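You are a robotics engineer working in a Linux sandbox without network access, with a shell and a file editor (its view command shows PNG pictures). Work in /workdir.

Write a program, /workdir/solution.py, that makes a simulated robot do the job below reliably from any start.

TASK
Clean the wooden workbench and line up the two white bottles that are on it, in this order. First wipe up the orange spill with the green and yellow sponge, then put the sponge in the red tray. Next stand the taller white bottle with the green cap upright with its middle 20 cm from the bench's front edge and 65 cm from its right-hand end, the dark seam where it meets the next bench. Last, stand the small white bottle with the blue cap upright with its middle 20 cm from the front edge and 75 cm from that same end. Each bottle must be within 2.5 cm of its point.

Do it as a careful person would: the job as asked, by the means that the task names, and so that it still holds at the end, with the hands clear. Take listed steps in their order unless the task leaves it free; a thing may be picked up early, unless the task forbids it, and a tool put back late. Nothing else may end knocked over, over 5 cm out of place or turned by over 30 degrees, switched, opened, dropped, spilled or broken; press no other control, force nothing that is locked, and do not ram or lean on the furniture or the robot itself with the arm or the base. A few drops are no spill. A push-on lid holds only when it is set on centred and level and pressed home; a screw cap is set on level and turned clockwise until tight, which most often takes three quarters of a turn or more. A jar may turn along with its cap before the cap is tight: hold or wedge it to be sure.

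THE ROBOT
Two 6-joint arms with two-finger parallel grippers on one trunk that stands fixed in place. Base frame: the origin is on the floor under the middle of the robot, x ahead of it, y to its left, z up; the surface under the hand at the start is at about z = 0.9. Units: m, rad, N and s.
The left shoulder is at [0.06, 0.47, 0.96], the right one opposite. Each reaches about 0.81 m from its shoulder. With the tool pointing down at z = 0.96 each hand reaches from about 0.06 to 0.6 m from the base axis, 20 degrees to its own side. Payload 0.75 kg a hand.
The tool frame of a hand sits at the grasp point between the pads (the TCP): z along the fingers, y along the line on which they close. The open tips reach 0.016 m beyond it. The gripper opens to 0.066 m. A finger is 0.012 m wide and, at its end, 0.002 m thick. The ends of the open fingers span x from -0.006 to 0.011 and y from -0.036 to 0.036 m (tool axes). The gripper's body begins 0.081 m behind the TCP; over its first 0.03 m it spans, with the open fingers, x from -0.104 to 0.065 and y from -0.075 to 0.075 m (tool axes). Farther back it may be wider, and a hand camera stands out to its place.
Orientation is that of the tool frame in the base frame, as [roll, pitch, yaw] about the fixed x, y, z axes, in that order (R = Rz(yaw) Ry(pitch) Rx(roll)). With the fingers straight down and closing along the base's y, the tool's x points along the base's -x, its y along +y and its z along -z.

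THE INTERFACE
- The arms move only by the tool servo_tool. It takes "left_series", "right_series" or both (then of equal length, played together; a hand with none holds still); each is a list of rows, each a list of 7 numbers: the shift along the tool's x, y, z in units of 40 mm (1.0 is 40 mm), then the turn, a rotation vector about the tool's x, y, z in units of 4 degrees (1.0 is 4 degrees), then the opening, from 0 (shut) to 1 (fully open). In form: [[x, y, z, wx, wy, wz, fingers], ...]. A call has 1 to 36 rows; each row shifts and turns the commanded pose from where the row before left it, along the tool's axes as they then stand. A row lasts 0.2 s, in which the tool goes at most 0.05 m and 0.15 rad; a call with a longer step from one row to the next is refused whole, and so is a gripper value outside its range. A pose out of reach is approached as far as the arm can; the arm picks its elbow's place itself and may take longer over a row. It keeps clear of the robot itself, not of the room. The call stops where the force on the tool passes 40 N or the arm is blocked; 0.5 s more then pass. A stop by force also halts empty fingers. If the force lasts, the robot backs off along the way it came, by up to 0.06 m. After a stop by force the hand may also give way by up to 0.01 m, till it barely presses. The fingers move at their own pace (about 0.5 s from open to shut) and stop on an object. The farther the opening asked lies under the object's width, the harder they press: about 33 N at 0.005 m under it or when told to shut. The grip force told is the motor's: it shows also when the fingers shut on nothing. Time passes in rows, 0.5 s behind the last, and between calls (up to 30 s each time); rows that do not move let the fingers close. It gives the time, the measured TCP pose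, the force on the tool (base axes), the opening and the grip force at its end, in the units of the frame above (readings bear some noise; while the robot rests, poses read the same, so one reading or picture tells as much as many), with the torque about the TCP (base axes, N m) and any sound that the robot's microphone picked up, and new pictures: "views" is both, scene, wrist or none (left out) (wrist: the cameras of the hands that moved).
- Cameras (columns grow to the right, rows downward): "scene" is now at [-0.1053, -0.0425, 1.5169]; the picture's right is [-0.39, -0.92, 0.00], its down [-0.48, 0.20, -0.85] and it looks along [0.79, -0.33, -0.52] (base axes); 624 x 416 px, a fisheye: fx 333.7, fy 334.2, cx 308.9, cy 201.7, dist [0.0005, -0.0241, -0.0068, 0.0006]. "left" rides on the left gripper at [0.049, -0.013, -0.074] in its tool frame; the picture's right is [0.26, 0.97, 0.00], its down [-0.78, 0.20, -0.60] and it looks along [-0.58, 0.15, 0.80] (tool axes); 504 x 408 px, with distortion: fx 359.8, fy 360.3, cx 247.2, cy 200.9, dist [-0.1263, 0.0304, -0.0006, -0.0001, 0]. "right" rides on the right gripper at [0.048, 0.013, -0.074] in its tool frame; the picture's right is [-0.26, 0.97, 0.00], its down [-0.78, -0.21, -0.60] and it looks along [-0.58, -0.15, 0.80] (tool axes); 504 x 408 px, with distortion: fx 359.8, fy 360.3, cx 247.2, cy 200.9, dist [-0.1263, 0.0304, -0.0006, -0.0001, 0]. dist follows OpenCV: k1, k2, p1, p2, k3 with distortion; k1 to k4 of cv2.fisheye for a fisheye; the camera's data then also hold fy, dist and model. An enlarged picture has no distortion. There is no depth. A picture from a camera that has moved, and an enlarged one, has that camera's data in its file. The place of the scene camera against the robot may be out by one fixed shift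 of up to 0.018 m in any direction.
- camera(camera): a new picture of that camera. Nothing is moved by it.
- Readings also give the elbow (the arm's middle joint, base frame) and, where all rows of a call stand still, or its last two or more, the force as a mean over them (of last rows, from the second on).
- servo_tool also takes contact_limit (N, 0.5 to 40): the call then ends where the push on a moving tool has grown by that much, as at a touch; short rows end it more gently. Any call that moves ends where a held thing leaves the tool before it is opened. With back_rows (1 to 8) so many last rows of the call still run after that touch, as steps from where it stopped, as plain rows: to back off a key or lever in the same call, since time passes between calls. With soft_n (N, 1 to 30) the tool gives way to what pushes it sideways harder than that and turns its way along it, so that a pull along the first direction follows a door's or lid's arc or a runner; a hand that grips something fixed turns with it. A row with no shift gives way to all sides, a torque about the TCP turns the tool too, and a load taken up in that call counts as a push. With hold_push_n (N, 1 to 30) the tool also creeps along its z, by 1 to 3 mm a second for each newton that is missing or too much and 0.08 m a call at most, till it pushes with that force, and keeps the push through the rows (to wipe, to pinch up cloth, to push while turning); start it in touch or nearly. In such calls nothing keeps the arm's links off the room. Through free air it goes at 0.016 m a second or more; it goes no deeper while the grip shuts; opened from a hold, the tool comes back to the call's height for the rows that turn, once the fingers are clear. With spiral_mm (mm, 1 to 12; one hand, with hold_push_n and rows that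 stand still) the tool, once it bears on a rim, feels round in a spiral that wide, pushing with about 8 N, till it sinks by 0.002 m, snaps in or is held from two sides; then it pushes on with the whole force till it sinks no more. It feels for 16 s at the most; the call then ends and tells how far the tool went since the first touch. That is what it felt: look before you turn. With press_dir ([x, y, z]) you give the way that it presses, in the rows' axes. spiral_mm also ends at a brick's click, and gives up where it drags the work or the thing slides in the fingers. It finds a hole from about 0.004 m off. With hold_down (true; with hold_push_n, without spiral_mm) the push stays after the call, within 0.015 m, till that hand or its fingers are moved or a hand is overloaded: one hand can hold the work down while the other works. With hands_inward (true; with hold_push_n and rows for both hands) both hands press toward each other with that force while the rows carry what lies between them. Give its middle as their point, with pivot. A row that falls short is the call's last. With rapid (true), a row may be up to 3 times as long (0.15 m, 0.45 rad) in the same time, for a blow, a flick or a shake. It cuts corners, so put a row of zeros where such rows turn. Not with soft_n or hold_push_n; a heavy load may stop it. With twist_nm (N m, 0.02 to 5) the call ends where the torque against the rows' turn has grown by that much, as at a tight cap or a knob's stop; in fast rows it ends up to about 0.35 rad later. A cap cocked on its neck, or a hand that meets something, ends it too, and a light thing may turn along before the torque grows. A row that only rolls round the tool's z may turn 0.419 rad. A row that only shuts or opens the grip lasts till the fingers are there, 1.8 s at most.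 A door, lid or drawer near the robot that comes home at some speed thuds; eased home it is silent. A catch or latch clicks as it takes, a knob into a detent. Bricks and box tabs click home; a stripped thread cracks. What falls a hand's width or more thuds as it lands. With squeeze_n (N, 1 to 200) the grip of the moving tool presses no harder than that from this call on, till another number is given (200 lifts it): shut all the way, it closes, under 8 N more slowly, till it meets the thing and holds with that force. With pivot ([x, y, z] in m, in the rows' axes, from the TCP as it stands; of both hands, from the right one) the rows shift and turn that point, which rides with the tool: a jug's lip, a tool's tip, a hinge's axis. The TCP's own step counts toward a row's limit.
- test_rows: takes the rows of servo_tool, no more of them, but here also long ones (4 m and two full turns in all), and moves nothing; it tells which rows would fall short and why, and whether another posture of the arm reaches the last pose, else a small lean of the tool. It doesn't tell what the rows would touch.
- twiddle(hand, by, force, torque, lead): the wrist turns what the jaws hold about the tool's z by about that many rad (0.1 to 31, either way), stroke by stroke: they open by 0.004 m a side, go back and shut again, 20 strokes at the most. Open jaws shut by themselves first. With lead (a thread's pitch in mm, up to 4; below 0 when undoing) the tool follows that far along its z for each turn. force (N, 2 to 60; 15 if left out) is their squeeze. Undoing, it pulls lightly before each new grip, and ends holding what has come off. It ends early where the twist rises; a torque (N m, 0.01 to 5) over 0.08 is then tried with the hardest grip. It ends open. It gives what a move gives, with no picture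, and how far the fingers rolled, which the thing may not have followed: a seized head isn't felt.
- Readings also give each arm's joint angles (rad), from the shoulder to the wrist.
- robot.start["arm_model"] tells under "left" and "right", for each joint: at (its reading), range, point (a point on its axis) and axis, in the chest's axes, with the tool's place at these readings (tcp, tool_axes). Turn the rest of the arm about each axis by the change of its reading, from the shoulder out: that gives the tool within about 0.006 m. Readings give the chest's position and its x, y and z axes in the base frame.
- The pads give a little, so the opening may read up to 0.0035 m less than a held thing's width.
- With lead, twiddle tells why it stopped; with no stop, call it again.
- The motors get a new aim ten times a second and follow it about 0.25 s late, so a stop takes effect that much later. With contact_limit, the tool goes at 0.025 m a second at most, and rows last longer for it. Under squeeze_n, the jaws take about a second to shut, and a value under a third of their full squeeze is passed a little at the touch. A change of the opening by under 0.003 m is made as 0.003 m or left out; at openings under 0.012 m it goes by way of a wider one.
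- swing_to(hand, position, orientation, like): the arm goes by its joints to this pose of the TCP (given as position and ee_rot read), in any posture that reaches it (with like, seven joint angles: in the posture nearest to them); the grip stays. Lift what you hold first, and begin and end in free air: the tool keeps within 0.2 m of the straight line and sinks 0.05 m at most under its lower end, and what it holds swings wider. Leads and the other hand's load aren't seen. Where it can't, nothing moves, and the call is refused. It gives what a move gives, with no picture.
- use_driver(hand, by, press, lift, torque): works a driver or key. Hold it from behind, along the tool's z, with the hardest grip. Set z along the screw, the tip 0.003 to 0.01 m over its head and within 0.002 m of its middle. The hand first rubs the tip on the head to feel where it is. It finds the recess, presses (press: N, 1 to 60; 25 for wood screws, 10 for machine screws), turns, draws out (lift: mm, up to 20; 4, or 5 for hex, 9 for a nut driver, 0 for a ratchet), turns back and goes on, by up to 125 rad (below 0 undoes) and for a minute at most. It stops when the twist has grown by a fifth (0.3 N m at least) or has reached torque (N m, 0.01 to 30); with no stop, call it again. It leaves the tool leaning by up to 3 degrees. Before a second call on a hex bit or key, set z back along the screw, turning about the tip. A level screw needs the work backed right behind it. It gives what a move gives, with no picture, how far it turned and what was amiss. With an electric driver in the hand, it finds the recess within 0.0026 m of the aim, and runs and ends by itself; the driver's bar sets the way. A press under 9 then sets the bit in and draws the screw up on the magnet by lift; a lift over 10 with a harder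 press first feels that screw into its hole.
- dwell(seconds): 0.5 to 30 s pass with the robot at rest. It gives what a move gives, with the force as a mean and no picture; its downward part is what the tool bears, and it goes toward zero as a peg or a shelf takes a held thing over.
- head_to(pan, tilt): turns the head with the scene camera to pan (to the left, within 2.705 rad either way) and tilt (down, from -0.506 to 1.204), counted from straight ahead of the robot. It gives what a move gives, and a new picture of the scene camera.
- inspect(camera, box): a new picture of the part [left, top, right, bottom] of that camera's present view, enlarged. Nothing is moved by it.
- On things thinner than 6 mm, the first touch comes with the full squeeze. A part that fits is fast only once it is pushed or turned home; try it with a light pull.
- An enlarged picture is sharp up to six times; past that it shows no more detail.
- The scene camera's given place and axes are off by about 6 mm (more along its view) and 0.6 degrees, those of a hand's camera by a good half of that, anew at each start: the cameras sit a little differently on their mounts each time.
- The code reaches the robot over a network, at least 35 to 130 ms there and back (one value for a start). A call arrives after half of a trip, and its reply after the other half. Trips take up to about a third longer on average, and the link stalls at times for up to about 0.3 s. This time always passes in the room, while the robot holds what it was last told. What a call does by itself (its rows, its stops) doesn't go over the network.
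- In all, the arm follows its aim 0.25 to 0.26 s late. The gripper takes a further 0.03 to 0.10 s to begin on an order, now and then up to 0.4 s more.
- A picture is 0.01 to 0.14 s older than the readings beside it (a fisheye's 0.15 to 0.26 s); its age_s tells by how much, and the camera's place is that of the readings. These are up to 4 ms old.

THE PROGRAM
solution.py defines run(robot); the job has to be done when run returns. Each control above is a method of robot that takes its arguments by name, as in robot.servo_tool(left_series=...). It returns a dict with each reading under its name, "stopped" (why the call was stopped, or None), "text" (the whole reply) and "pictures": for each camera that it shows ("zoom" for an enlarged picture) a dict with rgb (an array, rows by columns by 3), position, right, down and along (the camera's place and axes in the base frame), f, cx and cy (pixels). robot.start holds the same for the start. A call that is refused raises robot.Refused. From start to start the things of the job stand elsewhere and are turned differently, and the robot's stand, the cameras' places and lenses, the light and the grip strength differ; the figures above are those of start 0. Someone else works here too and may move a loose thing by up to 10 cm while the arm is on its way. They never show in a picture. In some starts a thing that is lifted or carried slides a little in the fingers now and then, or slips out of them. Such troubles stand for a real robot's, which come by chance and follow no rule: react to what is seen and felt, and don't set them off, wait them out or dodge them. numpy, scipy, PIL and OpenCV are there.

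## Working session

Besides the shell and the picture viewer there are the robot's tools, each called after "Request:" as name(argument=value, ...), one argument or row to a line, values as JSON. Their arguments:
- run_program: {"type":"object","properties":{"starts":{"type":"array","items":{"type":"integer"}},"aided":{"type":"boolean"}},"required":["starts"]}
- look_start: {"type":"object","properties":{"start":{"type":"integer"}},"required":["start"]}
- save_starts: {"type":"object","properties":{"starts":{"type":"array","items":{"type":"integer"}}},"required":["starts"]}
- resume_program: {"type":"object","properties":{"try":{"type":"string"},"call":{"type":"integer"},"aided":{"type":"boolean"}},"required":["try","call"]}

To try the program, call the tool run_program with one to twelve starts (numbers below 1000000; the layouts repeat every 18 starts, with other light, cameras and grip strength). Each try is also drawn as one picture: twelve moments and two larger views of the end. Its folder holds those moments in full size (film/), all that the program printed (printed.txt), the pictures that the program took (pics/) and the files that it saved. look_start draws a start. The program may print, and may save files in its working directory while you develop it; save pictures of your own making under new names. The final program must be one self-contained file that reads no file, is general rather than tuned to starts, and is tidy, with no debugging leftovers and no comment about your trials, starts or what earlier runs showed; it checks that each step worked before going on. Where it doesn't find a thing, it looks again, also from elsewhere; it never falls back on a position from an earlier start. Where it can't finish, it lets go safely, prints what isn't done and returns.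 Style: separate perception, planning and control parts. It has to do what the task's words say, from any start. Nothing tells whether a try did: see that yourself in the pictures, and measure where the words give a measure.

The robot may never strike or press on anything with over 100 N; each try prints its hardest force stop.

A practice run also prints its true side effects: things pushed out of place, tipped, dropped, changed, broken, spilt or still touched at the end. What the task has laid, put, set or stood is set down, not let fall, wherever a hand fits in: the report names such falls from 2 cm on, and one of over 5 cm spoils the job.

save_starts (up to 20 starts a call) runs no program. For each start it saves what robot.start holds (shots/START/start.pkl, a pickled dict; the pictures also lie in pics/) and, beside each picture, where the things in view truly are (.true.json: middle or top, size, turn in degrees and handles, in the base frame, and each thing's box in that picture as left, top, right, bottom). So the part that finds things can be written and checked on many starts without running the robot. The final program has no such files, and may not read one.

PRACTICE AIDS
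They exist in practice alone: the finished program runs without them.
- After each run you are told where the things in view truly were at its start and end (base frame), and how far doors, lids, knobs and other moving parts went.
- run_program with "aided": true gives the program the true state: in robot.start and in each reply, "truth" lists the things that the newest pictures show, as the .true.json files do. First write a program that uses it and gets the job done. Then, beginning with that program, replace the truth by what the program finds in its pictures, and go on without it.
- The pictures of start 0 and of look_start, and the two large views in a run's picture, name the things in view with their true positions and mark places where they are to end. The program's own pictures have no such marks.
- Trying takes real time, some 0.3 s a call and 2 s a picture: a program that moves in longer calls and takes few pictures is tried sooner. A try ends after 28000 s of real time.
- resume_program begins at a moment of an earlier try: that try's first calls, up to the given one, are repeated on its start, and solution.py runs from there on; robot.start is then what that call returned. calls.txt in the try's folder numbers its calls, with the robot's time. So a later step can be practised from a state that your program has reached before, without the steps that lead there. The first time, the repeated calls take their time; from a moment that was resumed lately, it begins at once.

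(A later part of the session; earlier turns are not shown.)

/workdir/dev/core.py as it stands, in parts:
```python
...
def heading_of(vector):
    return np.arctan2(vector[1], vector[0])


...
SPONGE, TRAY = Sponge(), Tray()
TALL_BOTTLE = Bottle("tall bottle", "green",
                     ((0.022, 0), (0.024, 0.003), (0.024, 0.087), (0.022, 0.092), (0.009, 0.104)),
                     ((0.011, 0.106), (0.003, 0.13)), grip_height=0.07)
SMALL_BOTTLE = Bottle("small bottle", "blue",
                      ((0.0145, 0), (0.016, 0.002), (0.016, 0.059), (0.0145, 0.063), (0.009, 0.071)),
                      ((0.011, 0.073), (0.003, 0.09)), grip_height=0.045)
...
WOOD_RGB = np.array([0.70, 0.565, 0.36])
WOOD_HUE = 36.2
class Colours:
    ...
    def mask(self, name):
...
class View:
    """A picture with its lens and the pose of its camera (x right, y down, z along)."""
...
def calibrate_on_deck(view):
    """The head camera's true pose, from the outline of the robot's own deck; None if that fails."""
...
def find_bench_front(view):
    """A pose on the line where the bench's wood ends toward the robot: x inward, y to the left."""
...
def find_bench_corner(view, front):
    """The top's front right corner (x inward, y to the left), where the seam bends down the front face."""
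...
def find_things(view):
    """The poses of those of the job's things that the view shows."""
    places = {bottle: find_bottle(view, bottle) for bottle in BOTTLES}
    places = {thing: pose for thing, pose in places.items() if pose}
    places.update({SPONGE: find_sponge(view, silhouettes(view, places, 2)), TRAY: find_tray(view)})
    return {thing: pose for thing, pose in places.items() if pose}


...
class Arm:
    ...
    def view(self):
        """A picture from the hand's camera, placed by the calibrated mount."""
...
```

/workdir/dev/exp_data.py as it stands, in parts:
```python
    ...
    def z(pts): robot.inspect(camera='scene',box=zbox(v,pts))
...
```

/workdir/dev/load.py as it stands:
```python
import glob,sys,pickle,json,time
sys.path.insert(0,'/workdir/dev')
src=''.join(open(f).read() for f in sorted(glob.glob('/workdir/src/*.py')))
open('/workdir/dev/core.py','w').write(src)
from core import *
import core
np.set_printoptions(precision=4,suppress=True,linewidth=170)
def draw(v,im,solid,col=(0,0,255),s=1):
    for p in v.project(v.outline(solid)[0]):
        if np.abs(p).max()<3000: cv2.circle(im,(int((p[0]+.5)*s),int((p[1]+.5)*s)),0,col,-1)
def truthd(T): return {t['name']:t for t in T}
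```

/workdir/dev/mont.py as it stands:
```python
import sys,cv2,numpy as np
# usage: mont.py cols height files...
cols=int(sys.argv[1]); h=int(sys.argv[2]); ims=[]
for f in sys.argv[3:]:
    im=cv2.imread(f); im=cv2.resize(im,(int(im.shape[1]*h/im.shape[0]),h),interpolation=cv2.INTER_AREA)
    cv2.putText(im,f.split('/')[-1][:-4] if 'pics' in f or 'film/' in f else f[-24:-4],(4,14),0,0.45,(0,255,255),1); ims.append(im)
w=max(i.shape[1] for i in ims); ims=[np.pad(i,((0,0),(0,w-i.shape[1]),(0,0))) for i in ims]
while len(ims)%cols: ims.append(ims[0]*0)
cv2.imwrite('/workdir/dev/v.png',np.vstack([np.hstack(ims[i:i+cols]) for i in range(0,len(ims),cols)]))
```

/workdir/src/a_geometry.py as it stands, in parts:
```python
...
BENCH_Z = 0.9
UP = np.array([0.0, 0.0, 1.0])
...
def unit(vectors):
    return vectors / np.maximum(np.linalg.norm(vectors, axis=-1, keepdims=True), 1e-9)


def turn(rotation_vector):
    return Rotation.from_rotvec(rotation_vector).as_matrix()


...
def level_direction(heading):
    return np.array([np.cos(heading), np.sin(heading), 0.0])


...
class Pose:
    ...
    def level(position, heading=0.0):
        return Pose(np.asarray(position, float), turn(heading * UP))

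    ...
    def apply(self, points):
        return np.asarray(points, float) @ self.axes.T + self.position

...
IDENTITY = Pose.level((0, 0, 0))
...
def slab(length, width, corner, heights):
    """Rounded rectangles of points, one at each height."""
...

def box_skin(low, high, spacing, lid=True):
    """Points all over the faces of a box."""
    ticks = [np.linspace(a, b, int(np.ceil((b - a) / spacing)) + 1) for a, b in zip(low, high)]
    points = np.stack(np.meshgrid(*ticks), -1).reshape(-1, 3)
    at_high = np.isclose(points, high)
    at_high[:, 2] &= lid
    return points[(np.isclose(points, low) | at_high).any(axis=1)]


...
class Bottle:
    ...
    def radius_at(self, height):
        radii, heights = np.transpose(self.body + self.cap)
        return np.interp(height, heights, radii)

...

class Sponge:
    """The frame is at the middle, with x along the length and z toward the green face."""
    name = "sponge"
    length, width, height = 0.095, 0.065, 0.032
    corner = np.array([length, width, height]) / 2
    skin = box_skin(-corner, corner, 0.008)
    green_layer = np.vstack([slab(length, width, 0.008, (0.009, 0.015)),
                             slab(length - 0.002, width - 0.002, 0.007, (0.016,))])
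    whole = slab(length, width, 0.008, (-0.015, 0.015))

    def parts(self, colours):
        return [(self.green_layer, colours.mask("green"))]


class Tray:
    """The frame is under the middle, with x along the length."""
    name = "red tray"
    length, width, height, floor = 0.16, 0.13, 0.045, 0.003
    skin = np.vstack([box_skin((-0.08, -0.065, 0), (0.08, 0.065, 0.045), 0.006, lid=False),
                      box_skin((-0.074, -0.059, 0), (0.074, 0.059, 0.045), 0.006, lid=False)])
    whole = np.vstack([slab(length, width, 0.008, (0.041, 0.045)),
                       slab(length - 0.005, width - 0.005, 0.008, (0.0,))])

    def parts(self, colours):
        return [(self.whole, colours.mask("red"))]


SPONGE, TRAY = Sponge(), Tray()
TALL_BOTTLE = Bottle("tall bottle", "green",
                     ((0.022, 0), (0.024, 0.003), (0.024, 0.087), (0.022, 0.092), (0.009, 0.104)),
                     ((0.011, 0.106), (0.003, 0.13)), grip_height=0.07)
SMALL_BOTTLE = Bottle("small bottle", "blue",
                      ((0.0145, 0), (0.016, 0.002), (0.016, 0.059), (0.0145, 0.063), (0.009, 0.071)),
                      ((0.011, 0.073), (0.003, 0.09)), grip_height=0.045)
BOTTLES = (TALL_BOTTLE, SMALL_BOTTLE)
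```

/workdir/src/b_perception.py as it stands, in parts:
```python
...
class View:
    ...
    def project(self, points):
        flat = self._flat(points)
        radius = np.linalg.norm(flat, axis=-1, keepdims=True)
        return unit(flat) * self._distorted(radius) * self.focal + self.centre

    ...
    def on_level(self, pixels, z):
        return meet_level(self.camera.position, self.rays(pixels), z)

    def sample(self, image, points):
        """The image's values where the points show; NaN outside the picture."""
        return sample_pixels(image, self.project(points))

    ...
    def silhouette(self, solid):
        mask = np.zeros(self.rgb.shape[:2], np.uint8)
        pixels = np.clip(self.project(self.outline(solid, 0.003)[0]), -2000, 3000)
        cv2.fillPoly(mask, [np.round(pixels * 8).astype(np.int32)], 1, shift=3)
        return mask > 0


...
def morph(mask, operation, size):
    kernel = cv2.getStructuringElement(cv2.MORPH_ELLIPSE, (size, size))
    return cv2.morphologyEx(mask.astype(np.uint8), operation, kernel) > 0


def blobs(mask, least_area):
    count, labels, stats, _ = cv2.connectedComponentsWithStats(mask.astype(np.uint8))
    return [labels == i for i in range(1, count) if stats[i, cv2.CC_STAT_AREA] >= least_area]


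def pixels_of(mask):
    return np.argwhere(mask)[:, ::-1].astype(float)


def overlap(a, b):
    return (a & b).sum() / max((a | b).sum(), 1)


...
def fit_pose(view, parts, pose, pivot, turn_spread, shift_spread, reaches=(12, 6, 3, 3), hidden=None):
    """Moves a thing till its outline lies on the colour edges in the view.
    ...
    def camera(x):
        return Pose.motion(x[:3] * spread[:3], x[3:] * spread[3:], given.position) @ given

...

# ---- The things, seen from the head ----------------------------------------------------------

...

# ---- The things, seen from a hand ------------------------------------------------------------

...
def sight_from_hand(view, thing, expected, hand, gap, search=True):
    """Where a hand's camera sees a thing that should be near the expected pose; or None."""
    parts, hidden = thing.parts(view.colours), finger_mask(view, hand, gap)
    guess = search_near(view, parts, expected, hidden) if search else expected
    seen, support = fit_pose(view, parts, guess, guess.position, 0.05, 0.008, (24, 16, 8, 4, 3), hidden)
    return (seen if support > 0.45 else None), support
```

```bash
cd /workdir && cat >> dev/load.py <<'EOF'
def pic(path):
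    path=path.rsplit('.',1)[0] if path.endswith(('.png','.json')) else path
    d=json.load(open(path+'.json')); d['rgb']=cv2.imread(path+'.png')[...,::-1].copy(); return d
NAMES={'tall bottle':'tyre sealant bottle','small bottle':'thread lock bottle','sponge':'sponge','red tray':'red tray'}
EOF
cat > dev/t6.py <<'EOF'
from load import *
for d in sorted(glob.glob('runs/008_*')):
    T=truthd(json.load(open(d+'/truth.json'))); v=View(pic(sorted(glob.glob(d+'/pics/*_scene.png'))[-1])); g=v.camera; cam=calibrate_on_deck(v)
    Z=[View(pic(f),cam) for f in sorted(glob.glob(d+'/pics/*_zoom.png'))]
    f=find_bench_front(v); c=find_bench_corner(Z[0],f); top=T['tyre bench top']['top']
    print(d[-7:],'corner',np.round((c.position-[top[0]-0.148,top[1]-0.75,0.9])[:2]*1000,1),np.round(np.degrees(heading_of(c.axes[:,0])),2),'f',[int(z.focal[0]) for z in Z])
    err=lambda k,p:np.round((p.position[:2]-T[NAMES[k.name]]['centre'][:2])*1000,1).tolist()
    print('   over',[(k.name[:5],err(k,p)) for k,p in find_things(Z[1]).items()])
    print('   near',[(k.name[:5],err(k,find_things(z)[k])) for k,z in zip((TALL_BOTTLE,SMALL_BOTTLE,SPONGE,TRAY),(Z[4],Z[5],Z[2],Z[3]))])
EOF
python3 dev/t6.py; python3 dev/mont.py 4 400 $(for s in 0 2 3 8; do ls runs/008_start$s/pics/*_zoom.png | sed -n 2p; done) $(for s in 0 2 3 8; do ls runs/008_start$s/pics/*_zoom.png | sed -n 7p; done)
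```

```text
_start0 corner [ 1.4 -4.6] -0.12 f [688, 491, 1223, 1311, 1481, 1369, 1730]
   over [('tall ', [7.5, -1.0]), ('small', [6.3, -1.3]), ('spong', [4.5, -2.0]), ('red t', [9.1, -5.5])]
   near [('tall ', [6.5, -1.3]), ('small', [5.5, -1.0]), ('spong', [3.8, -2.2]), ('red t', [6.2, -6.6])]
_start1 corner [-1.3 -1. ] -0.05 f [723, 496, 1330, 1422, 1124, 1069, 1662]
   over [('tall ', [2.2, 0.0]), ('small', [2.8, 0.5]), ('spong', [1.2, -0.4]), ('red t', [4.9, -2.6])]
   near [('tall ', [1.2, -0.5]), ('small', [2.4, 0.4]), ('spong', [0.9, -0.7]), ('red t', [2.8, -3.2])]
_start2 corner [-1.6 -0.4] -0.06 f [703, 485, 1481, 1266, 1283, 1225, 1652]
   over [('tall ', [1.5, 0.5]), ('small', [2.0, 0.5]), ('spong', [0.6, 0.2]), ('red t', [3.0, -3.1])]
   near [('tall ', [0.5, 0.3]), ('small', [1.0, 0.4]), ('spong', [-0.2, 0.3]), ('red t', [0.9, -3.4])]
_start3 corner [ 0.8 -1.5] -0.1 f [747, 497, 1283, 1221, 1262, 1236, 1703]
   over [('tall ', [4.7, 0.3]), ('small', [4.7, 0.4]), ('spong', [2.9, -1.5]), ('red t', [7.4, -5.1])]
   near [('tall ', [3.7, 0.0]), ('small', [3.8, 0.2]), ('spong', [2.7, -1.9]), ('red t', [4.2, -4.5])]
_start5 corner [-1.6 -2.3] -0.12 f [699, 490, 1302, 1167, 1460, 1267, 1715]
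   over [('tall ', [3.8, -1.6]), ('small', [2.2, -1.4]), ('spong', [1.6, -2.4]), ('red t', [3.7, -5.7])]
   near [('tall ', [2.3, -1.7]), ('small', [1.5, -1.5]), ('spong', [0.8, -2.5]), ('red t', [2.2, -5.4])]
_start6 corner [ 2.2 -3.4] -0.13 f [710, 496, 1429, 1377, 1474, 1348, 1754]
   over [('tall ', [7.8, -1.1]), ('small', [5.9, -1.3]), ('spong', [5.1, -1.3]), ('red t', [10.0, -3.2])]
   near [('tall ', [6.1, -0.9]), ('small', [5.4, -1.0]), ('spong', [4.3, -1.6]), ('red t', [5.7, -5.7])]
_start7 corner [-1.5 -0.2] -0.09 f [714, 496, 1293, 1206, 1398, 1316, 1720]
   over [('tall ', [1.3, -0.6]), ('small', [1.7, -0.8]), ('spong', [0.8, -1.3]), ('red t', [6.2, -2.4])]
   near [('tall ', [0.4, -0.7]), ('small', [0.8, -0.5]), ('spong', [0.5, -1.6]), ('red t', [4.0, -1.6])]
_start8 corner [ 0.8 -2.4] -0.16 f [724, 501, 1352, 1498, 1353, 1306, 1752]
   over [('tall ', [6.9, -1.3]), ('small', [7.8, -1.3]), ('spong', [4.8, -2.2]), ('red t', [10.0, -3.5])]
   near [('tall ', [5.9, -1.4]), ('small', [6.3, -1.4]), ('spong', [4.2, -2.3]), ('red t', [8.0, -3.9])]
```

View /workdir/dev/v.png

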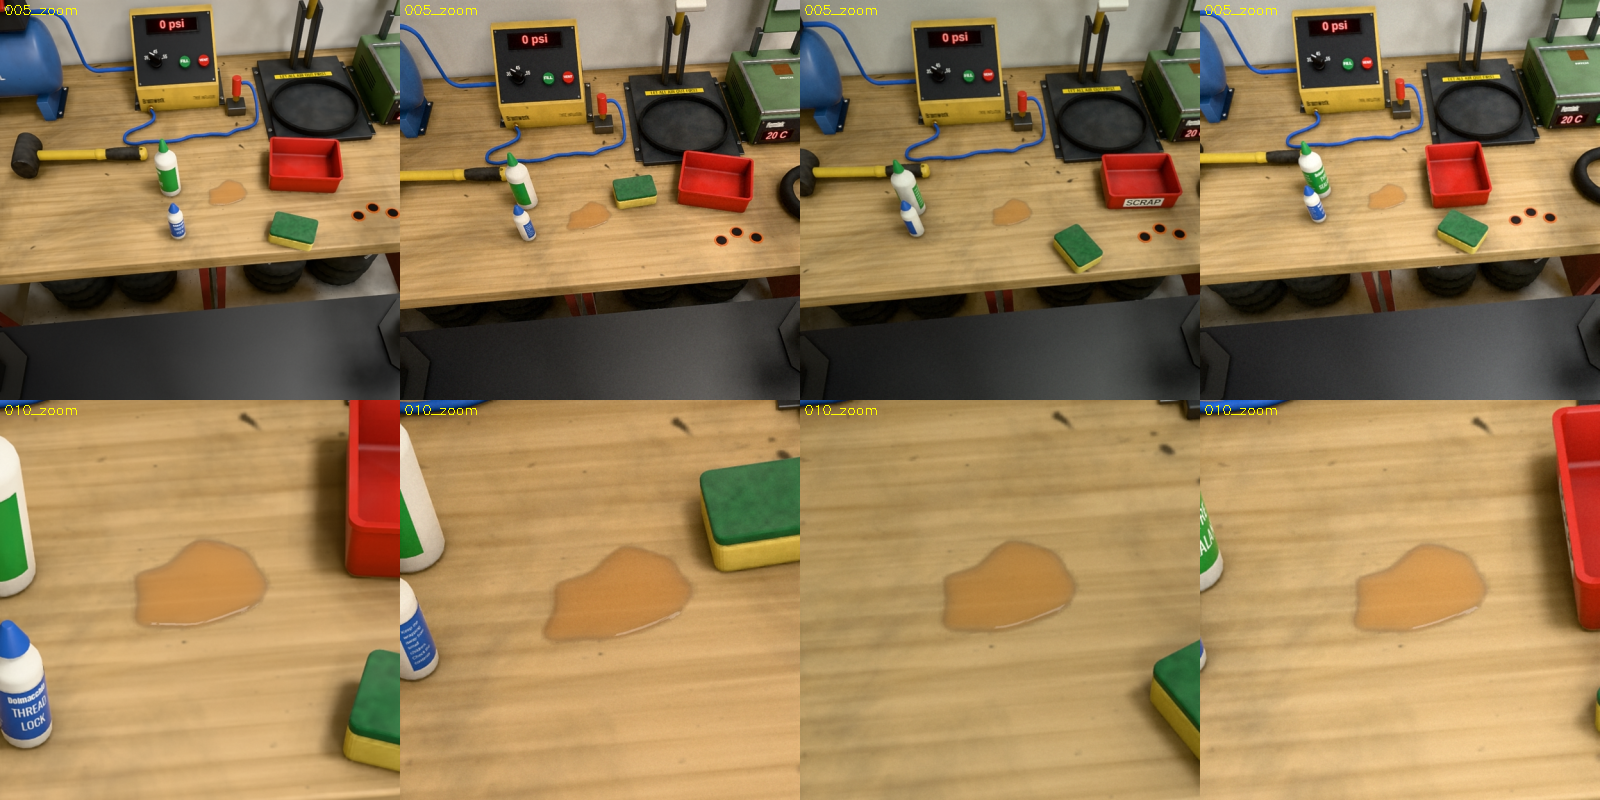

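```bash
cd /workdir && cat > dev/t7.py <<'EOF'
from load import *
rows=[]
for d in sorted(glob.glob('runs/008_*'))[:8]:
    v=View(pic(sorted(glob.glob(d+'/pics/*_scene.png'))[-1])); cam=calibrate_on_deck(v)
    Z=[View(pic(f),cam) for f in sorted(glob.glob(d+'/pics/*_zoom.png'))]
    out=[]
    for z in (Z[1],Z[6]):
        rgb=cv2.GaussianBlur(z.rgb.astype(np.float32)/255,(0,0),1.5 if z is Z[1] else 3)
        c=z.colours; wood=c.mask('wood')
        rgb*=(WOOD_RGB/np.median(rgb[wood],axis=0)).astype(np.float32)
        h,s,val=cv2.split(cv2.cvtColor(rgb,cv2.COLOR_RGB2HSV))
        im=np.dstack([np.clip((s-0.49)/0.2,0,1),np.clip((WOOD_HUE-h)/7,0,1),np.clip((WOOD_HUE-h)/7,0,1)])*wood[...,None]
        out.append(cv2.resize((im*255).astype(np.uint8),(312,312),interpolation=cv2.INTER_AREA))
        if z is Z[6]: print(d,'spill',np.median(h[290:320,290:330]),np.median(s[290:320,290:330]),'wood',np.percentile(h[400:600,200:450],[1,50,99]),np.percentile(s[400:600,200:450],[1,50,99]))
    rows.append(np.vstack(out))
cv2.imwrite('dev/v.png',np.hstack(rows[:6]))
EOF
python3 dev/t7.py
```

```text
runs/008_start0 spill 32.656765 0.6458471 wood [36.0692 36.4728 36.963 ] [0.4375 0.4629 0.4943]
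runs/008_start1 spill 32.601345 0.6478374 wood [ 35.9642  36.6133 130.9264] [0.4    0.4774 0.6645]
runs/008_start2 spill 32.732056 0.65014637 wood [35.7219 36.249  36.7734] [0.4357 0.4646 0.4953]
runs/008_start3 spill 32.923813 0.660856 wood [35.5915 36.0761 36.584 ] [0.4387 0.466  0.496 ]
runs/008_start5 spill 32.387985 0.6506816 wood [35.5879 36.1286 36.7014] [0.4427 0.4696 0.4991]
runs/008_start6 spill 32.85 0.6425928 wood [ 36.077   37.0795 131.178 ] [0.4357 0.4877 0.8077]
runs/008_start7 spill 32.7354 0.6490923 wood [35.9046 36.356  36.8012] [0.4356 0.4626 0.4936]
runs/008_start8 spill 32.792442 0.6443043 wood [35.9233 36.4152 36.9792] [0.4362 0.4643 0.4965]
```

View /workdir/dev/v.png

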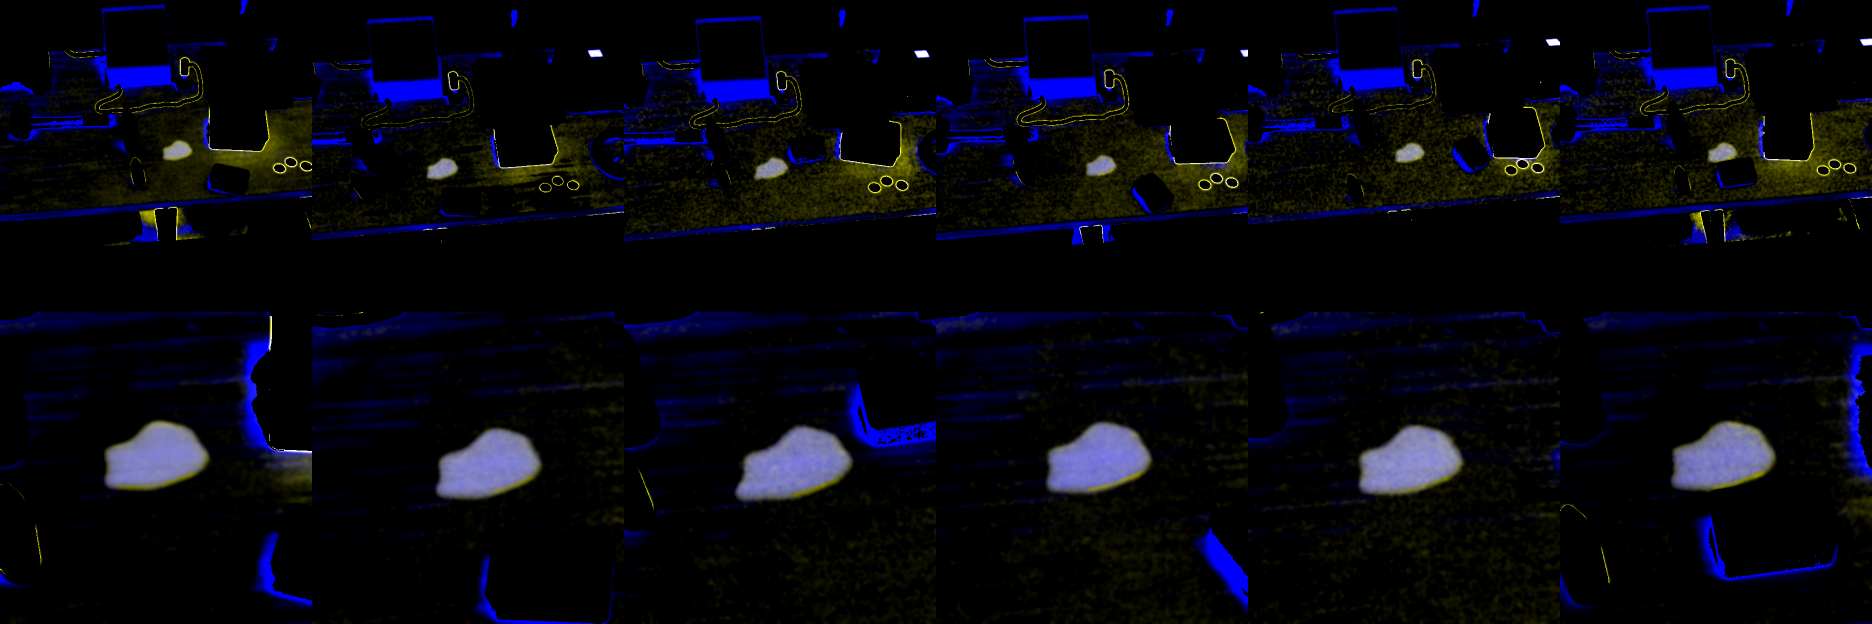

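```bash
cd /workdir && python3 - <<'EOF'
import re
g=open('src/a_geometry.py').read()
g=g.replace('''def box_skin(low, high, spacing, lid=True):
    """Points all over the faces of a box."""
    ticks = [np.linspace(a, b, int(np.ceil((b - a) / spacing)) + 1) for a, b in zip(low, high)]
    points = np.stack(np.meshgrid(*ticks), -1).reshape(-1, 3)
    at_high = np.isclose(points, high)
    at_high[:, 2] &= lid
    return points[(np.isclose(points, low) | at_high).any(axis=1)]
''','''def box_skin(low, high, spacing, walls_only=False):
    """Points all over the faces of a box."""
    ticks = [np.linspace(a, b, int(np.ceil((b - a) / spacing)) + 1) for a, b in zip(low, high)]
    points = np.stack(np.meshgrid(*ticks), -1).reshape(-1, 3)
    outermost = np.isclose(points, low) | np.isclose(points, high)
    return points[outermost[:, :2 if walls_only else 3].any(axis=1)]
''')
i=g.index('class Sponge:'); j=g.index('SPONGE, TRAY = ')
g=g[:i]+'''class Sponge:
    """The frame is at the middle, with x along the length and z toward the green face."""
    name = "sponge"
    size = np.array([0.095, 0.065, 0.032])
    skin = box_skin(-size / 2, size / 2, 0.008)
    green_layer = np.vstack([slab(0.095, 0.065, 0.008, (0.009, 0.015)), slab(0.093, 0.063, 0.007, (0.016,))])
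    whole = slab(0.095, 0.065, 0.008, (-0.015, 0.015))

    def parts(self, colours):
        green = colours.mask("green")
        return [(self.green_layer, green), (self.whole, green | colours.mask("yellow"))]

    def extent(self, pose):
        """Its length, breadth and height as it lies."""
        on_edge = abs(pose.axes[2, 1]) > abs(pose.axes[2, 2])
        return self.size[[0, 2, 1]] if on_edge else self.size

    def laid(self, pose, point, heading):
        """Its pose when it lies on a point, with this heading and the same face down as now."""
        upward = pose.axes[2, 1:]
        roll = np.round(np.arctan2(*upward) / (np.pi / 2)) * np.pi / 2
        return Pose(point + self.extent(pose)[2] / 2 * UP, turn(heading * UP) @ turn((roll, 0, 0)))


class Tray:
    """The frame is under the middle, with x along the length."""
    name = "red tray"
    inside, floor = np.array([0.148, 0.118]), 0.003
    skin = np.vstack([box_skin((-0.08, -0.065, 0), (0.08, 0.065, 0.045), 0.006, walls_only=True),
                      box_skin((-0.075, -0.06, 0), (0.075, 0.06, 0.045), 0.006, walls_only=True)])
    whole = np.vstack([slab(0.16, 0.13, 0.008, (0.041, 0.045)), slab(0.155, 0.125, 0.008, (0.0,))])

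    def parts(self, colours):
        return [(self.whole, colours.mask("red"))]


'''+g[j:]
open('src/a_geometry.py','w').write(g)

p=open('src/b_perception.py').read()
i=p.index('# ---- The things, seen from the head'); j=p.index('# ---- The things, seen from a hand')
p=p[:i]+'''# ---- The things on the bench ------------------------------------------------------------------

FLAT_TURNS, FLAT_SHIFTS = (1e-4, 1e-4, 0.3), (0.02, 0.02, 1e-5)
BENCH_POINT = BENCH_Z * UP


def within_work_area(points):
    return (points[..., 0] > 0.17) & (points[..., 0] < 0.72) & (abs(points[..., 1]) < 0.58)


def axes_along(direction):
    """Axes with z along the direction and y level."""
    if abs(direction[2]) > 0.999:
        return np.eye(3)
    sideways = unit(np.cross(UP, direction))
    return np.stack([np.cross(sideways, direction), sideways, direction], axis=1)


def silhouettes(view, places, margin):
    covered = np.zeros(view.rgb.shape[:2], bool)
    for thing, pose in places.items():
        covered |= view.silhouette(pose.apply(thing.skin))
    return morph(covered, cv2.MORPH_DILATE, 2 * margin + 1)


def hidden_by(view, places):
    """The pixels where these things, or something as black as the arms, may hide another thing."""
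    black = morph(view.colours.mask("dark") & (view.colours.saturation < 0.5), cv2.MORPH_OPEN, 7)
    return morph(black, cv2.MORPH_DILATE, 7) | silhouettes(view, places, 2)


def refit(view, thing, pose, hidden, reaches=(12, 6, 3, 3)):
    """Slides and turns a thing on the bench till it matches the view."""
    return fit_pose(view, thing.parts(view.colours), pose, pose.position, FLAT_TURNS, FLAT_SHIFTS, reaches, hidden)


def bottle_likeness(view, bottle, feet, directions, own, white):
    """How well bottles with these feet and axes would match the masks of their colours, from 0 to 1."""
    sideways = unit(np.cross(directions, feet - view.camera.position))
    either = np.maximum(own, white)

    def share(mask, heights, sides, margin=0.0):
        marks = np.array([(h, s * (bottle.radius_at(h) + margin)) for h in heights for s in sides])
        points = feet[:, None] + marks[:, :1] * directions[:, None] + marks[:, 1:] * sideways[:, None]
        seen = view.sample(mask, points)
        return (np.nansum(seen, axis=1) + 0.25) / (np.isfinite(seen).sum(axis=1) + 0.5)

    cap = np.linspace(bottle.cap[0][1] + 0.002, bottle.height - 0.004, 3)
    shoulder = bottle.body[2][1]
    trunk = np.linspace(0.004, shoulder, 6)
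    return (share(own, cap, (-0.5, 0, 0.5)) * share(either, trunk, (-0.75, 0, 0.75))
            * share(white, (shoulder - 0.004, shoulder), (-0.75, 0.75))
            * (1 - 0.7 * share(own, cap, (-1, 1), 0.005)) * (1 - 0.7 * share(either, trunk, (-1, 1), 0.005)))


def find_bottle(view, bottle, hidden):
    """The pose of a standing or lying bottle, or None."""
    own, white = (np.where(hidden, np.nan, view.colours.mask(name)) for name in (bottle.colour, "white"))
    pixels = pixels_of(own > 0)
    pixels = pixels[::len(pixels) // 3000 + 1]
    cap_height = (bottle.cap[0][1] + bottle.height) / 2
    best = (0.0, None)
    for direction in [UP] + [level_direction(a) for a in np.radians(np.arange(0, 360, 10))]:
        standing = direction is UP
        caps = view.on_level(pixels, BENCH_Z + (cap_height if standing else bottle.radius))
        feet = caps[within_work_area(caps)] - cap_height * direction
        feet = feet if standing else feet[view.sample(white, feet + bottle.body[2][1] * direction) > 0.5]
        if len(feet):
            likeness = bottle_likeness(view, bottle, feet, np.tile(direction, (len(feet), 1)), own, white)
            score = likeness.max() * (1.0 if standing else 0.85)
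            if score > best[0]:
                best = (score, Pose(feet[likeness.argmax()], axes_along(direction)))
    score, pose = best
    return refit(view, bottle, pose, hidden, (5, 3, 3))[0] if score > 0.3 else None


def find_box(view, thing, rests, hidden):
    """The pose of the tray or the sponge, which lies on the bench in one of the given ways; or None."""
    parts = thing.parts(view.colours)
    masks = [morph(mask & ~hidden, cv2.MORPH_OPEN, 3) for _, mask in parts]

    def match(pose, near):
        return min(overlap(view.silhouette(pose.apply(solid)) & ~hidden, mask & near)
                   for (solid, _), mask in zip(parts, masks))

    least_area = (0.03 * view.focal[0] / np.linalg.norm(view.camera.position - (0.4, 0, BENCH_Z))) ** 2
    best = (0.0, None)
    for blob in blobs(morph(masks[-1], cv2.MORPH_CLOSE, 7), least_area):
        middle = view.on_level(pixels_of(blob).mean(axis=0), BENCH_Z + 0.02)
        if within_work_area(middle) and (blob & masks[0]).any():
            guesses = [Pose.level((*middle[:2], BENCH_Z), a) @ rest
                       for rest in rests for a in np.radians(np.arange(0, 180, 15))]
            guesses.sort(key=lambda guess: -match(guess, blob))
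            for guess in guesses[:3] if match(guesses[0], blob) > 0.25 else []:
                pose = refit(view, thing, guess, hidden)[0]
                near = blob | view.silhouette(pose.apply(thing.whole))
                best = max(best, (match(pose, near), pose), key=lambda scored: scored[0])
    return best[1] if best[0] > 0.55 else None


def find_thing(view, thing, hidden):
    if thing is TRAY:
        return find_box(view, TRAY, [IDENTITY], hidden)
    if thing is SPONGE:
        rolled = [Pose(np.zeros(3), turn((quarter * np.pi / 2, 0, 0))) for quarter in range(4)]
        return find_box(view, SPONGE, [SPONGE.laid(pose, np.zeros(3), 0) for pose in rolled], hidden)
    return find_bottle(view, thing, hidden)


def has_left(view, thing, pose):
    """Whether bare bench shows where the thing should be."""
    solid = pose.apply(thing.skin)
    margin = 0.005 * view.focal[0] / np.linalg.norm(pose.position - view.camera.position)
    inside = morph(view.silhouette(solid), cv2.MORPH_ERODE, 2 * int(margin) + 1)
    return (view.colours.mask("wood") & inside).sum() > 0.08 * inside.sum()


def bench_grid(low, high, spacing):
    ticks = [np.arange(a, b, spacing) for a, b in zip(low, high)]
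    return np.stack(np.meshgrid(*ticks, [BENCH_Z], indexing="ij"), -1)[:, :, 0]


def find_spill(view, corner, least_area):
    """Points all over the patches that are both redder and more saturated than the wood."""
    colours, spacing = view.colours, 0.002
    bare = morph(colours.mask("wood"), cv2.MORPH_ERODE, 7)
    orange = (cv2.medianBlur(colours.hue, 5) < WOOD_HUE - 1.8) & (cv2.medianBlur(colours.saturation, 5) > 0.55)
    grid = bench_grid((corner.position[0] + 0.01, -0.58), (0.72, 0.58), spacing)
    patches = blobs(view.sample(orange & bare, grid) > 0.5, least_area / spacing**2)
    return [grid[patch] for patch in sorted(patches, key=np.sum, reverse=True)]


def find_clutter(view, corner, places):
    """Points over the places where something other than the job's things covers the wood."""
    grid = bench_grid((corner.position[0] + 0.02, -0.58), (0.72, 0.58), 0.005)
    other = ~view.colours.mask("wood") & ~silhouettes(view, places, 6)
    return grid[morph(view.sample(other, grid) > 0.5, cv2.MORPH_OPEN, 8)] + 0.03 * UP


'''+p[j:]
p=p.replace('''    """Where a hand's camera sees a thing that should be near the expected pose; or None."""''','''    """Where a hand's camera sees a thing that should be near the expected pose, or None."""''')
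p=p.replace("    return (seen if support > 0.45 else None), support","    return seen if support > 0.45 else None")
p=p.replace("BENCH_POINT = BENCH_Z * UP\n","")
open('src/b_perception.py','w').write(p)
EOF
cat > dev/t6.py <<'EOF'
from load import *
ims=[]
for d in sorted(glob.glob('runs/008_*')):
    T=truthd(json.load(open(d+'/truth.json'))); v=View(pic(sorted(glob.glob(d+'/pics/*_scene.png'))[-1])); g=v.camera; cam=calibrate_on_deck(v)
    Z=[View(pic(f),cam) for f in sorted(glob.glob(d+'/pics/*_zoom.png'))]
    f=find_bench_front(v); c=find_bench_corner(Z[0],f); top=T['tyre bench top']['top']
    err=lambda k,p:np.round((p.position[:2]-T[NAMES[k.name]]['centre'][:2])*1000,1).tolist()+[int(np.degrees(heading_of(p.axes[:,0]))),int(np.degrees(p.lean))] if p else None
    P={}; t=time.time()
    for k in (SMALL_BOTTLE,TALL_BOTTLE,SPONGE,TRAY):
        p=find_thing(Z[1],k,hidden_by(Z[1],P))
        if p: P[k]=p
    print(d[-7:],'over',[(k.name[:5],err(k,p)) for k,p in P.items()],round(time.time()-t,1))
    out=[]
    for k,z in zip((TALL_BOTTLE,SMALL_BOTTLE,SPONGE,TRAY),(Z[4],Z[5],Z[2],Z[3])):
        p,s=refit(z,k,P[k],hidden_by(z,{a:b for a,b in P.items() if a is not k})); out.append((k.name[:5],err(k,p),round(s,2),has_left(Z[1],k,p)))
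    print('   near',out)
    sp=find_spill(Z[1],c,1e-4); sp2=find_spill(Z[6],c,1e-5); cl=find_clutter(Z[1],c,P)
    print('   spill',[(len(s)*4,s.mean(0)[:2]-c.position[:2]) for s in sp],[len(s)*4 for s in sp2])
    im=Z[1].rgb[...,::-1].copy(); im[hidden_by(Z[1],{})]=(90,0,90)
    for p in Z[1].project(cl-0.03*UP): cv2.circle(im,tuple(int(a) for a in p),0,(255,255,0),-1)
    ims.append(im[120:480])
cv2.imwrite('dev/v.png',np.vstack([np.hstack(ims[:3]),np.hstack(ims[3:6])]))
EOF
python3 dev/t6.py
```

```text
_start0 over [('small', [6.3, -1.3, 0, 0]), ('tall ', [7.5, -1.0, 14, 0]), ('spong', [4.5, -2.0, 67, 0]), ('red t', [8.5, -4.2, 82, 0])] 0.9
   near [('tall ', [6.4, -1.4, 35, 0], np.float64(0.76), np.False_), ('small', [5.5, -1.1, 20, 0], np.float64(0.78), np.False_), ('spong', [3.8, -2.2, 67, 0], np.float64(1.0), np.False_), ('red t', [6.0, -6.5, 80, 0], np.float64(0.64), np.False_)]
   spill [(4440, array([0.1849, 0.7035]))] [4856, 76, 20, 12]
_start1 over [('small', [2.8, 0.5, -4, 0]), ('tall ', [2.0, -0.1, 13, 0]), ('spong', [1.3, -0.1, 81, 0]), ('red t', [4.3, -2.6, 90, 0])] 0.8
   near [('tall ', [1.3, -0.5, 12, 0], np.float64(0.91), np.False_), ('small', [2.3, 0.4, -3, 0], np.float64(0.83), np.False_), ('spong', [0.9, -0.6, 82, 0], np.float64(0.99), np.False_), ('red t', [2.3, -3.2, 90, 0], np.float64(0.87), np.False_)]
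   spill [(4792, array([0.1828, 0.7018]))] [5024]
_start2 over [('small', [2.0, 0.5, -6, 0]), ('tall ', [1.6, 0.5, 14, 0]), ('spong', [0.7, 0.2, 95, 0]), ('red t', [2.3, -2.8, 73, 0])] 0.9
   near [('tall ', [0.7, 0.3, -29, 0], np.float64(0.88), np.False_), ('small', [1.1, 0.4, -1, 0], np.float64(0.86), np.False_), ('spong', [-0.2, 0.4, 95, 0], np.float64(0.85), np.False_), ('red t', [0.6, -3.3, 73, 0], np.float64(0.66), np.False_)]
   spill [(5104, array([0.1823, 0.7024]))] [5464]
_start3 over [('small', [4.6, 0.4, -11, 0]), ('tall ', [4.7, 0.3, 13, 0]), ('spong', [2.5, -1.2, 26, 0]), ('red t', [5.4, -4.5, 86, 0])] 0.9
   near [('tall ', [3.9, 0.1, -8, 0], np.float64(0.8), np.False_), ('small', [3.7, 0.0, -14, 0], np.float64(0.94), np.False_), ('spong', [1.9, -0.9, 26, 0], np.float64(0.8), np.False_), ('red t', [4.0, -4.5, 86, 0], np.float64(0.65), np.False_)]
   spill [(4640, array([0.1828, 0.7018]))] [5056]
_start5 over [('small', [2.2, -1.3, 4, 0]), ('tall ', [3.8, -1.6, 33, 0]), ('spong', [1.8, -2.2, 18, 0]), ('red t', [3.1, -5.5, -6, 0])] 0.8
   near [('tall ', [2.3, -1.7, 34, 0], np.float64(0.86), np.False_), ('small', [1.4, -1.5, 17, 0], np.float64(0.89), np.False_), ('spong', [0.4, -1.8, 19, 0], np.float64(0.75), np.True_), ('red t', [2.0, -5.3, -6, 0], np.float64(0.67), np.False_)]
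   spill [(4720, array([0.1838, 0.7014])), (104, array([0.1135, 0.3462]))] [5012]
_start6 over [('small', [6.0, -1.2, 1, 0]), ('tall ', [7.8, -1.1, 13, 0]), ('spong', [5.2, -1.1, 93, 0]), ('red t', [9.1, -3.1, -6, 0])] 0.8
   near [('tall ', [6.1, -1.3, 35, 0], np.float64(0.8), np.False_), ('small', [5.4, -0.9, -19, 0], np.float64(0.87), np.False_), ('spong', [4.4, -1.5, 93, 0], np.float64(0.95), np.False_), ('red t', [5.6, -2.4, -7, 0], np.float64(0.62), np.False_)]
   spill [(4476, array([0.1836, 0.7026]))] [4776]
_start7 over [('small', [1.8, -0.7, 5, 0]), ('tall ', [1.2, -0.9, 17, 0]), ('spong', [0.4, 0.0, 105, 0]), ('red t', [16.8, -6.5, 100, 0])] 1.0
   near [('tall ', [0.3, -0.6, 40, 0], np.float64(0.78), np.False_), ('small', [0.8, -0.6, 3, 0], np.float64(0.76), np.False_), ('spong', [-0.7, -0.2, 104, 0], np.float64(0.77), np.False_), ('red t', [20.3, -6.2, 99, 0], np.float64(0.29), np.False_)]
   spill [(4516, array([0.1824, 0.7006]))] [4936]
_start8 over [('small', [7.8, -1.2, -2, 0]), ('tall ', [7.0, -1.4, -16, 0]), ('spong', [4.9, -2.1, 51, 0]), ('red t', [8.6, -3.4, -178, 0])] 0.7
   near [('tall ', [6.1, -1.5, 2, 0], np.float64(0.9), np.False_), ('small', [6.3, -1.5, -7, 0], np.float64(0.8), np.False_), ('spong', [4.2, -2.2, 51, 0], np.float64(0.97), np.False_), ('red t', [6.6, -3.7, -178, 0], np.float64(0.62), np.False_)]
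   spill [(4456, array([0.1841, 0.7018]))] [4864]
```

View /workdir/dev/v.png

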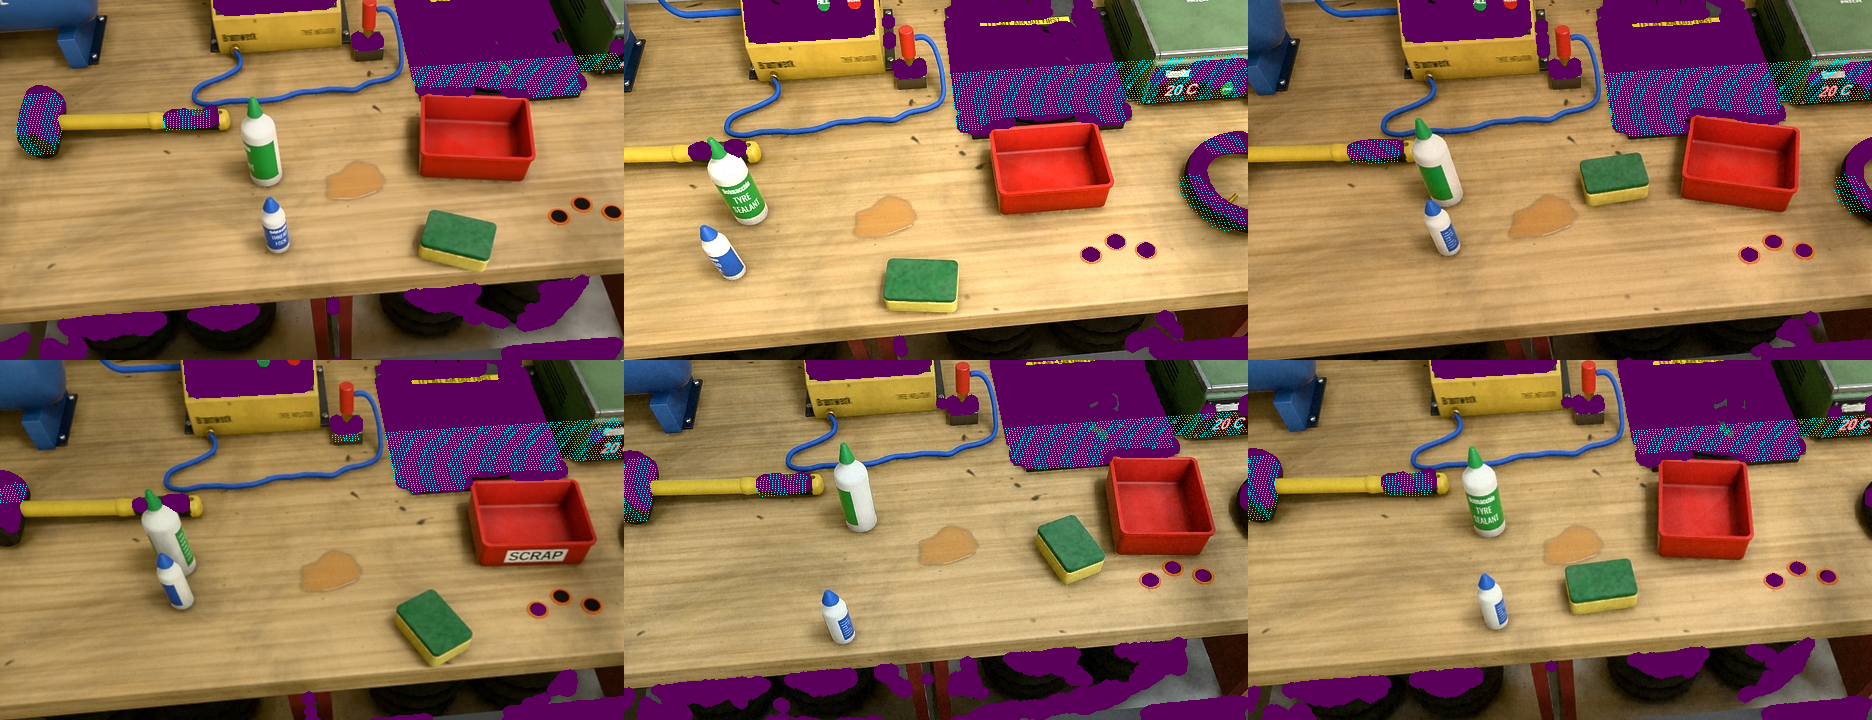

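```bash
cd /workdir && cat > dev/t8.py <<'EOF'
from load import *
ims=[]
for s in (0,5,7,8):
    d=f'runs/008_start{s}'
    T=truthd(json.load(open(d+'/truth.json'))); v=View(pic(sorted(glob.glob(d+'/pics/*_scene.png'))[-1])); g=v.camera; cam=calibrate_on_deck(v)
    Z=[View(pic(f),cam) for f in sorted(glob.glob(d+'/pics/*_zoom.png'))]
    z=Z[3]; no=np.zeros((624,624),bool); p=find_thing(z,TRAY,no); t=T['red tray']
    print((p.position-t['centre'])*1000,np.degrees(heading_of(p.axes[:,0])),t['yaw'])
    im=z.rgb[...,::-1].copy(); m=z.colours.mask('red'); im[m&~morph(m,cv2.MORPH_ERODE,3)]=(0,255,0)
    draw(z,im,p.apply(TRAY.whole),(255,255,255)); ims.append(im[100:560,90:550])
    if s==5:
        sp=find_thing(z,SPONGE,no); z=Z[2]; c=z.colours
        for q in ([-0.0475,0,-0.005],[0,0.0325,-0.005],[0,-0.0325,-0.005]):
            sp=find_thing(z,SPONGE,no); print('sponge side',[z.sample(a,sp.apply([q]))[0] for a in (c.hue,c.saturation,c.value)])
cv2.imwrite('dev/v.png',np.hstack(ims))
EOF
python3 dev/t8.py
```

```text
[  7.7929  -4.6835 -21.9998] 83.3598052278517 81.0
[  2.2453  -5.3786 -21.9999] 173.0757826451134 -7.0
sponge side [np.float32(45.565235), np.float32(0.6614497), np.float32(0.7321168)]
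sponge side [np.float32(44.339314), np.float32(0.85985774), np.float32(0.45877808)]
sponge side [np.float32(127.84746), np.float32(0.47058997), np.float32(0.42418578)]
[  4.0062  -1.5755 -22.    ] 110.14049700281883 -70.0
[  8.0261  -3.9518 -21.9998] 1.9180653934049166 -180.0
```

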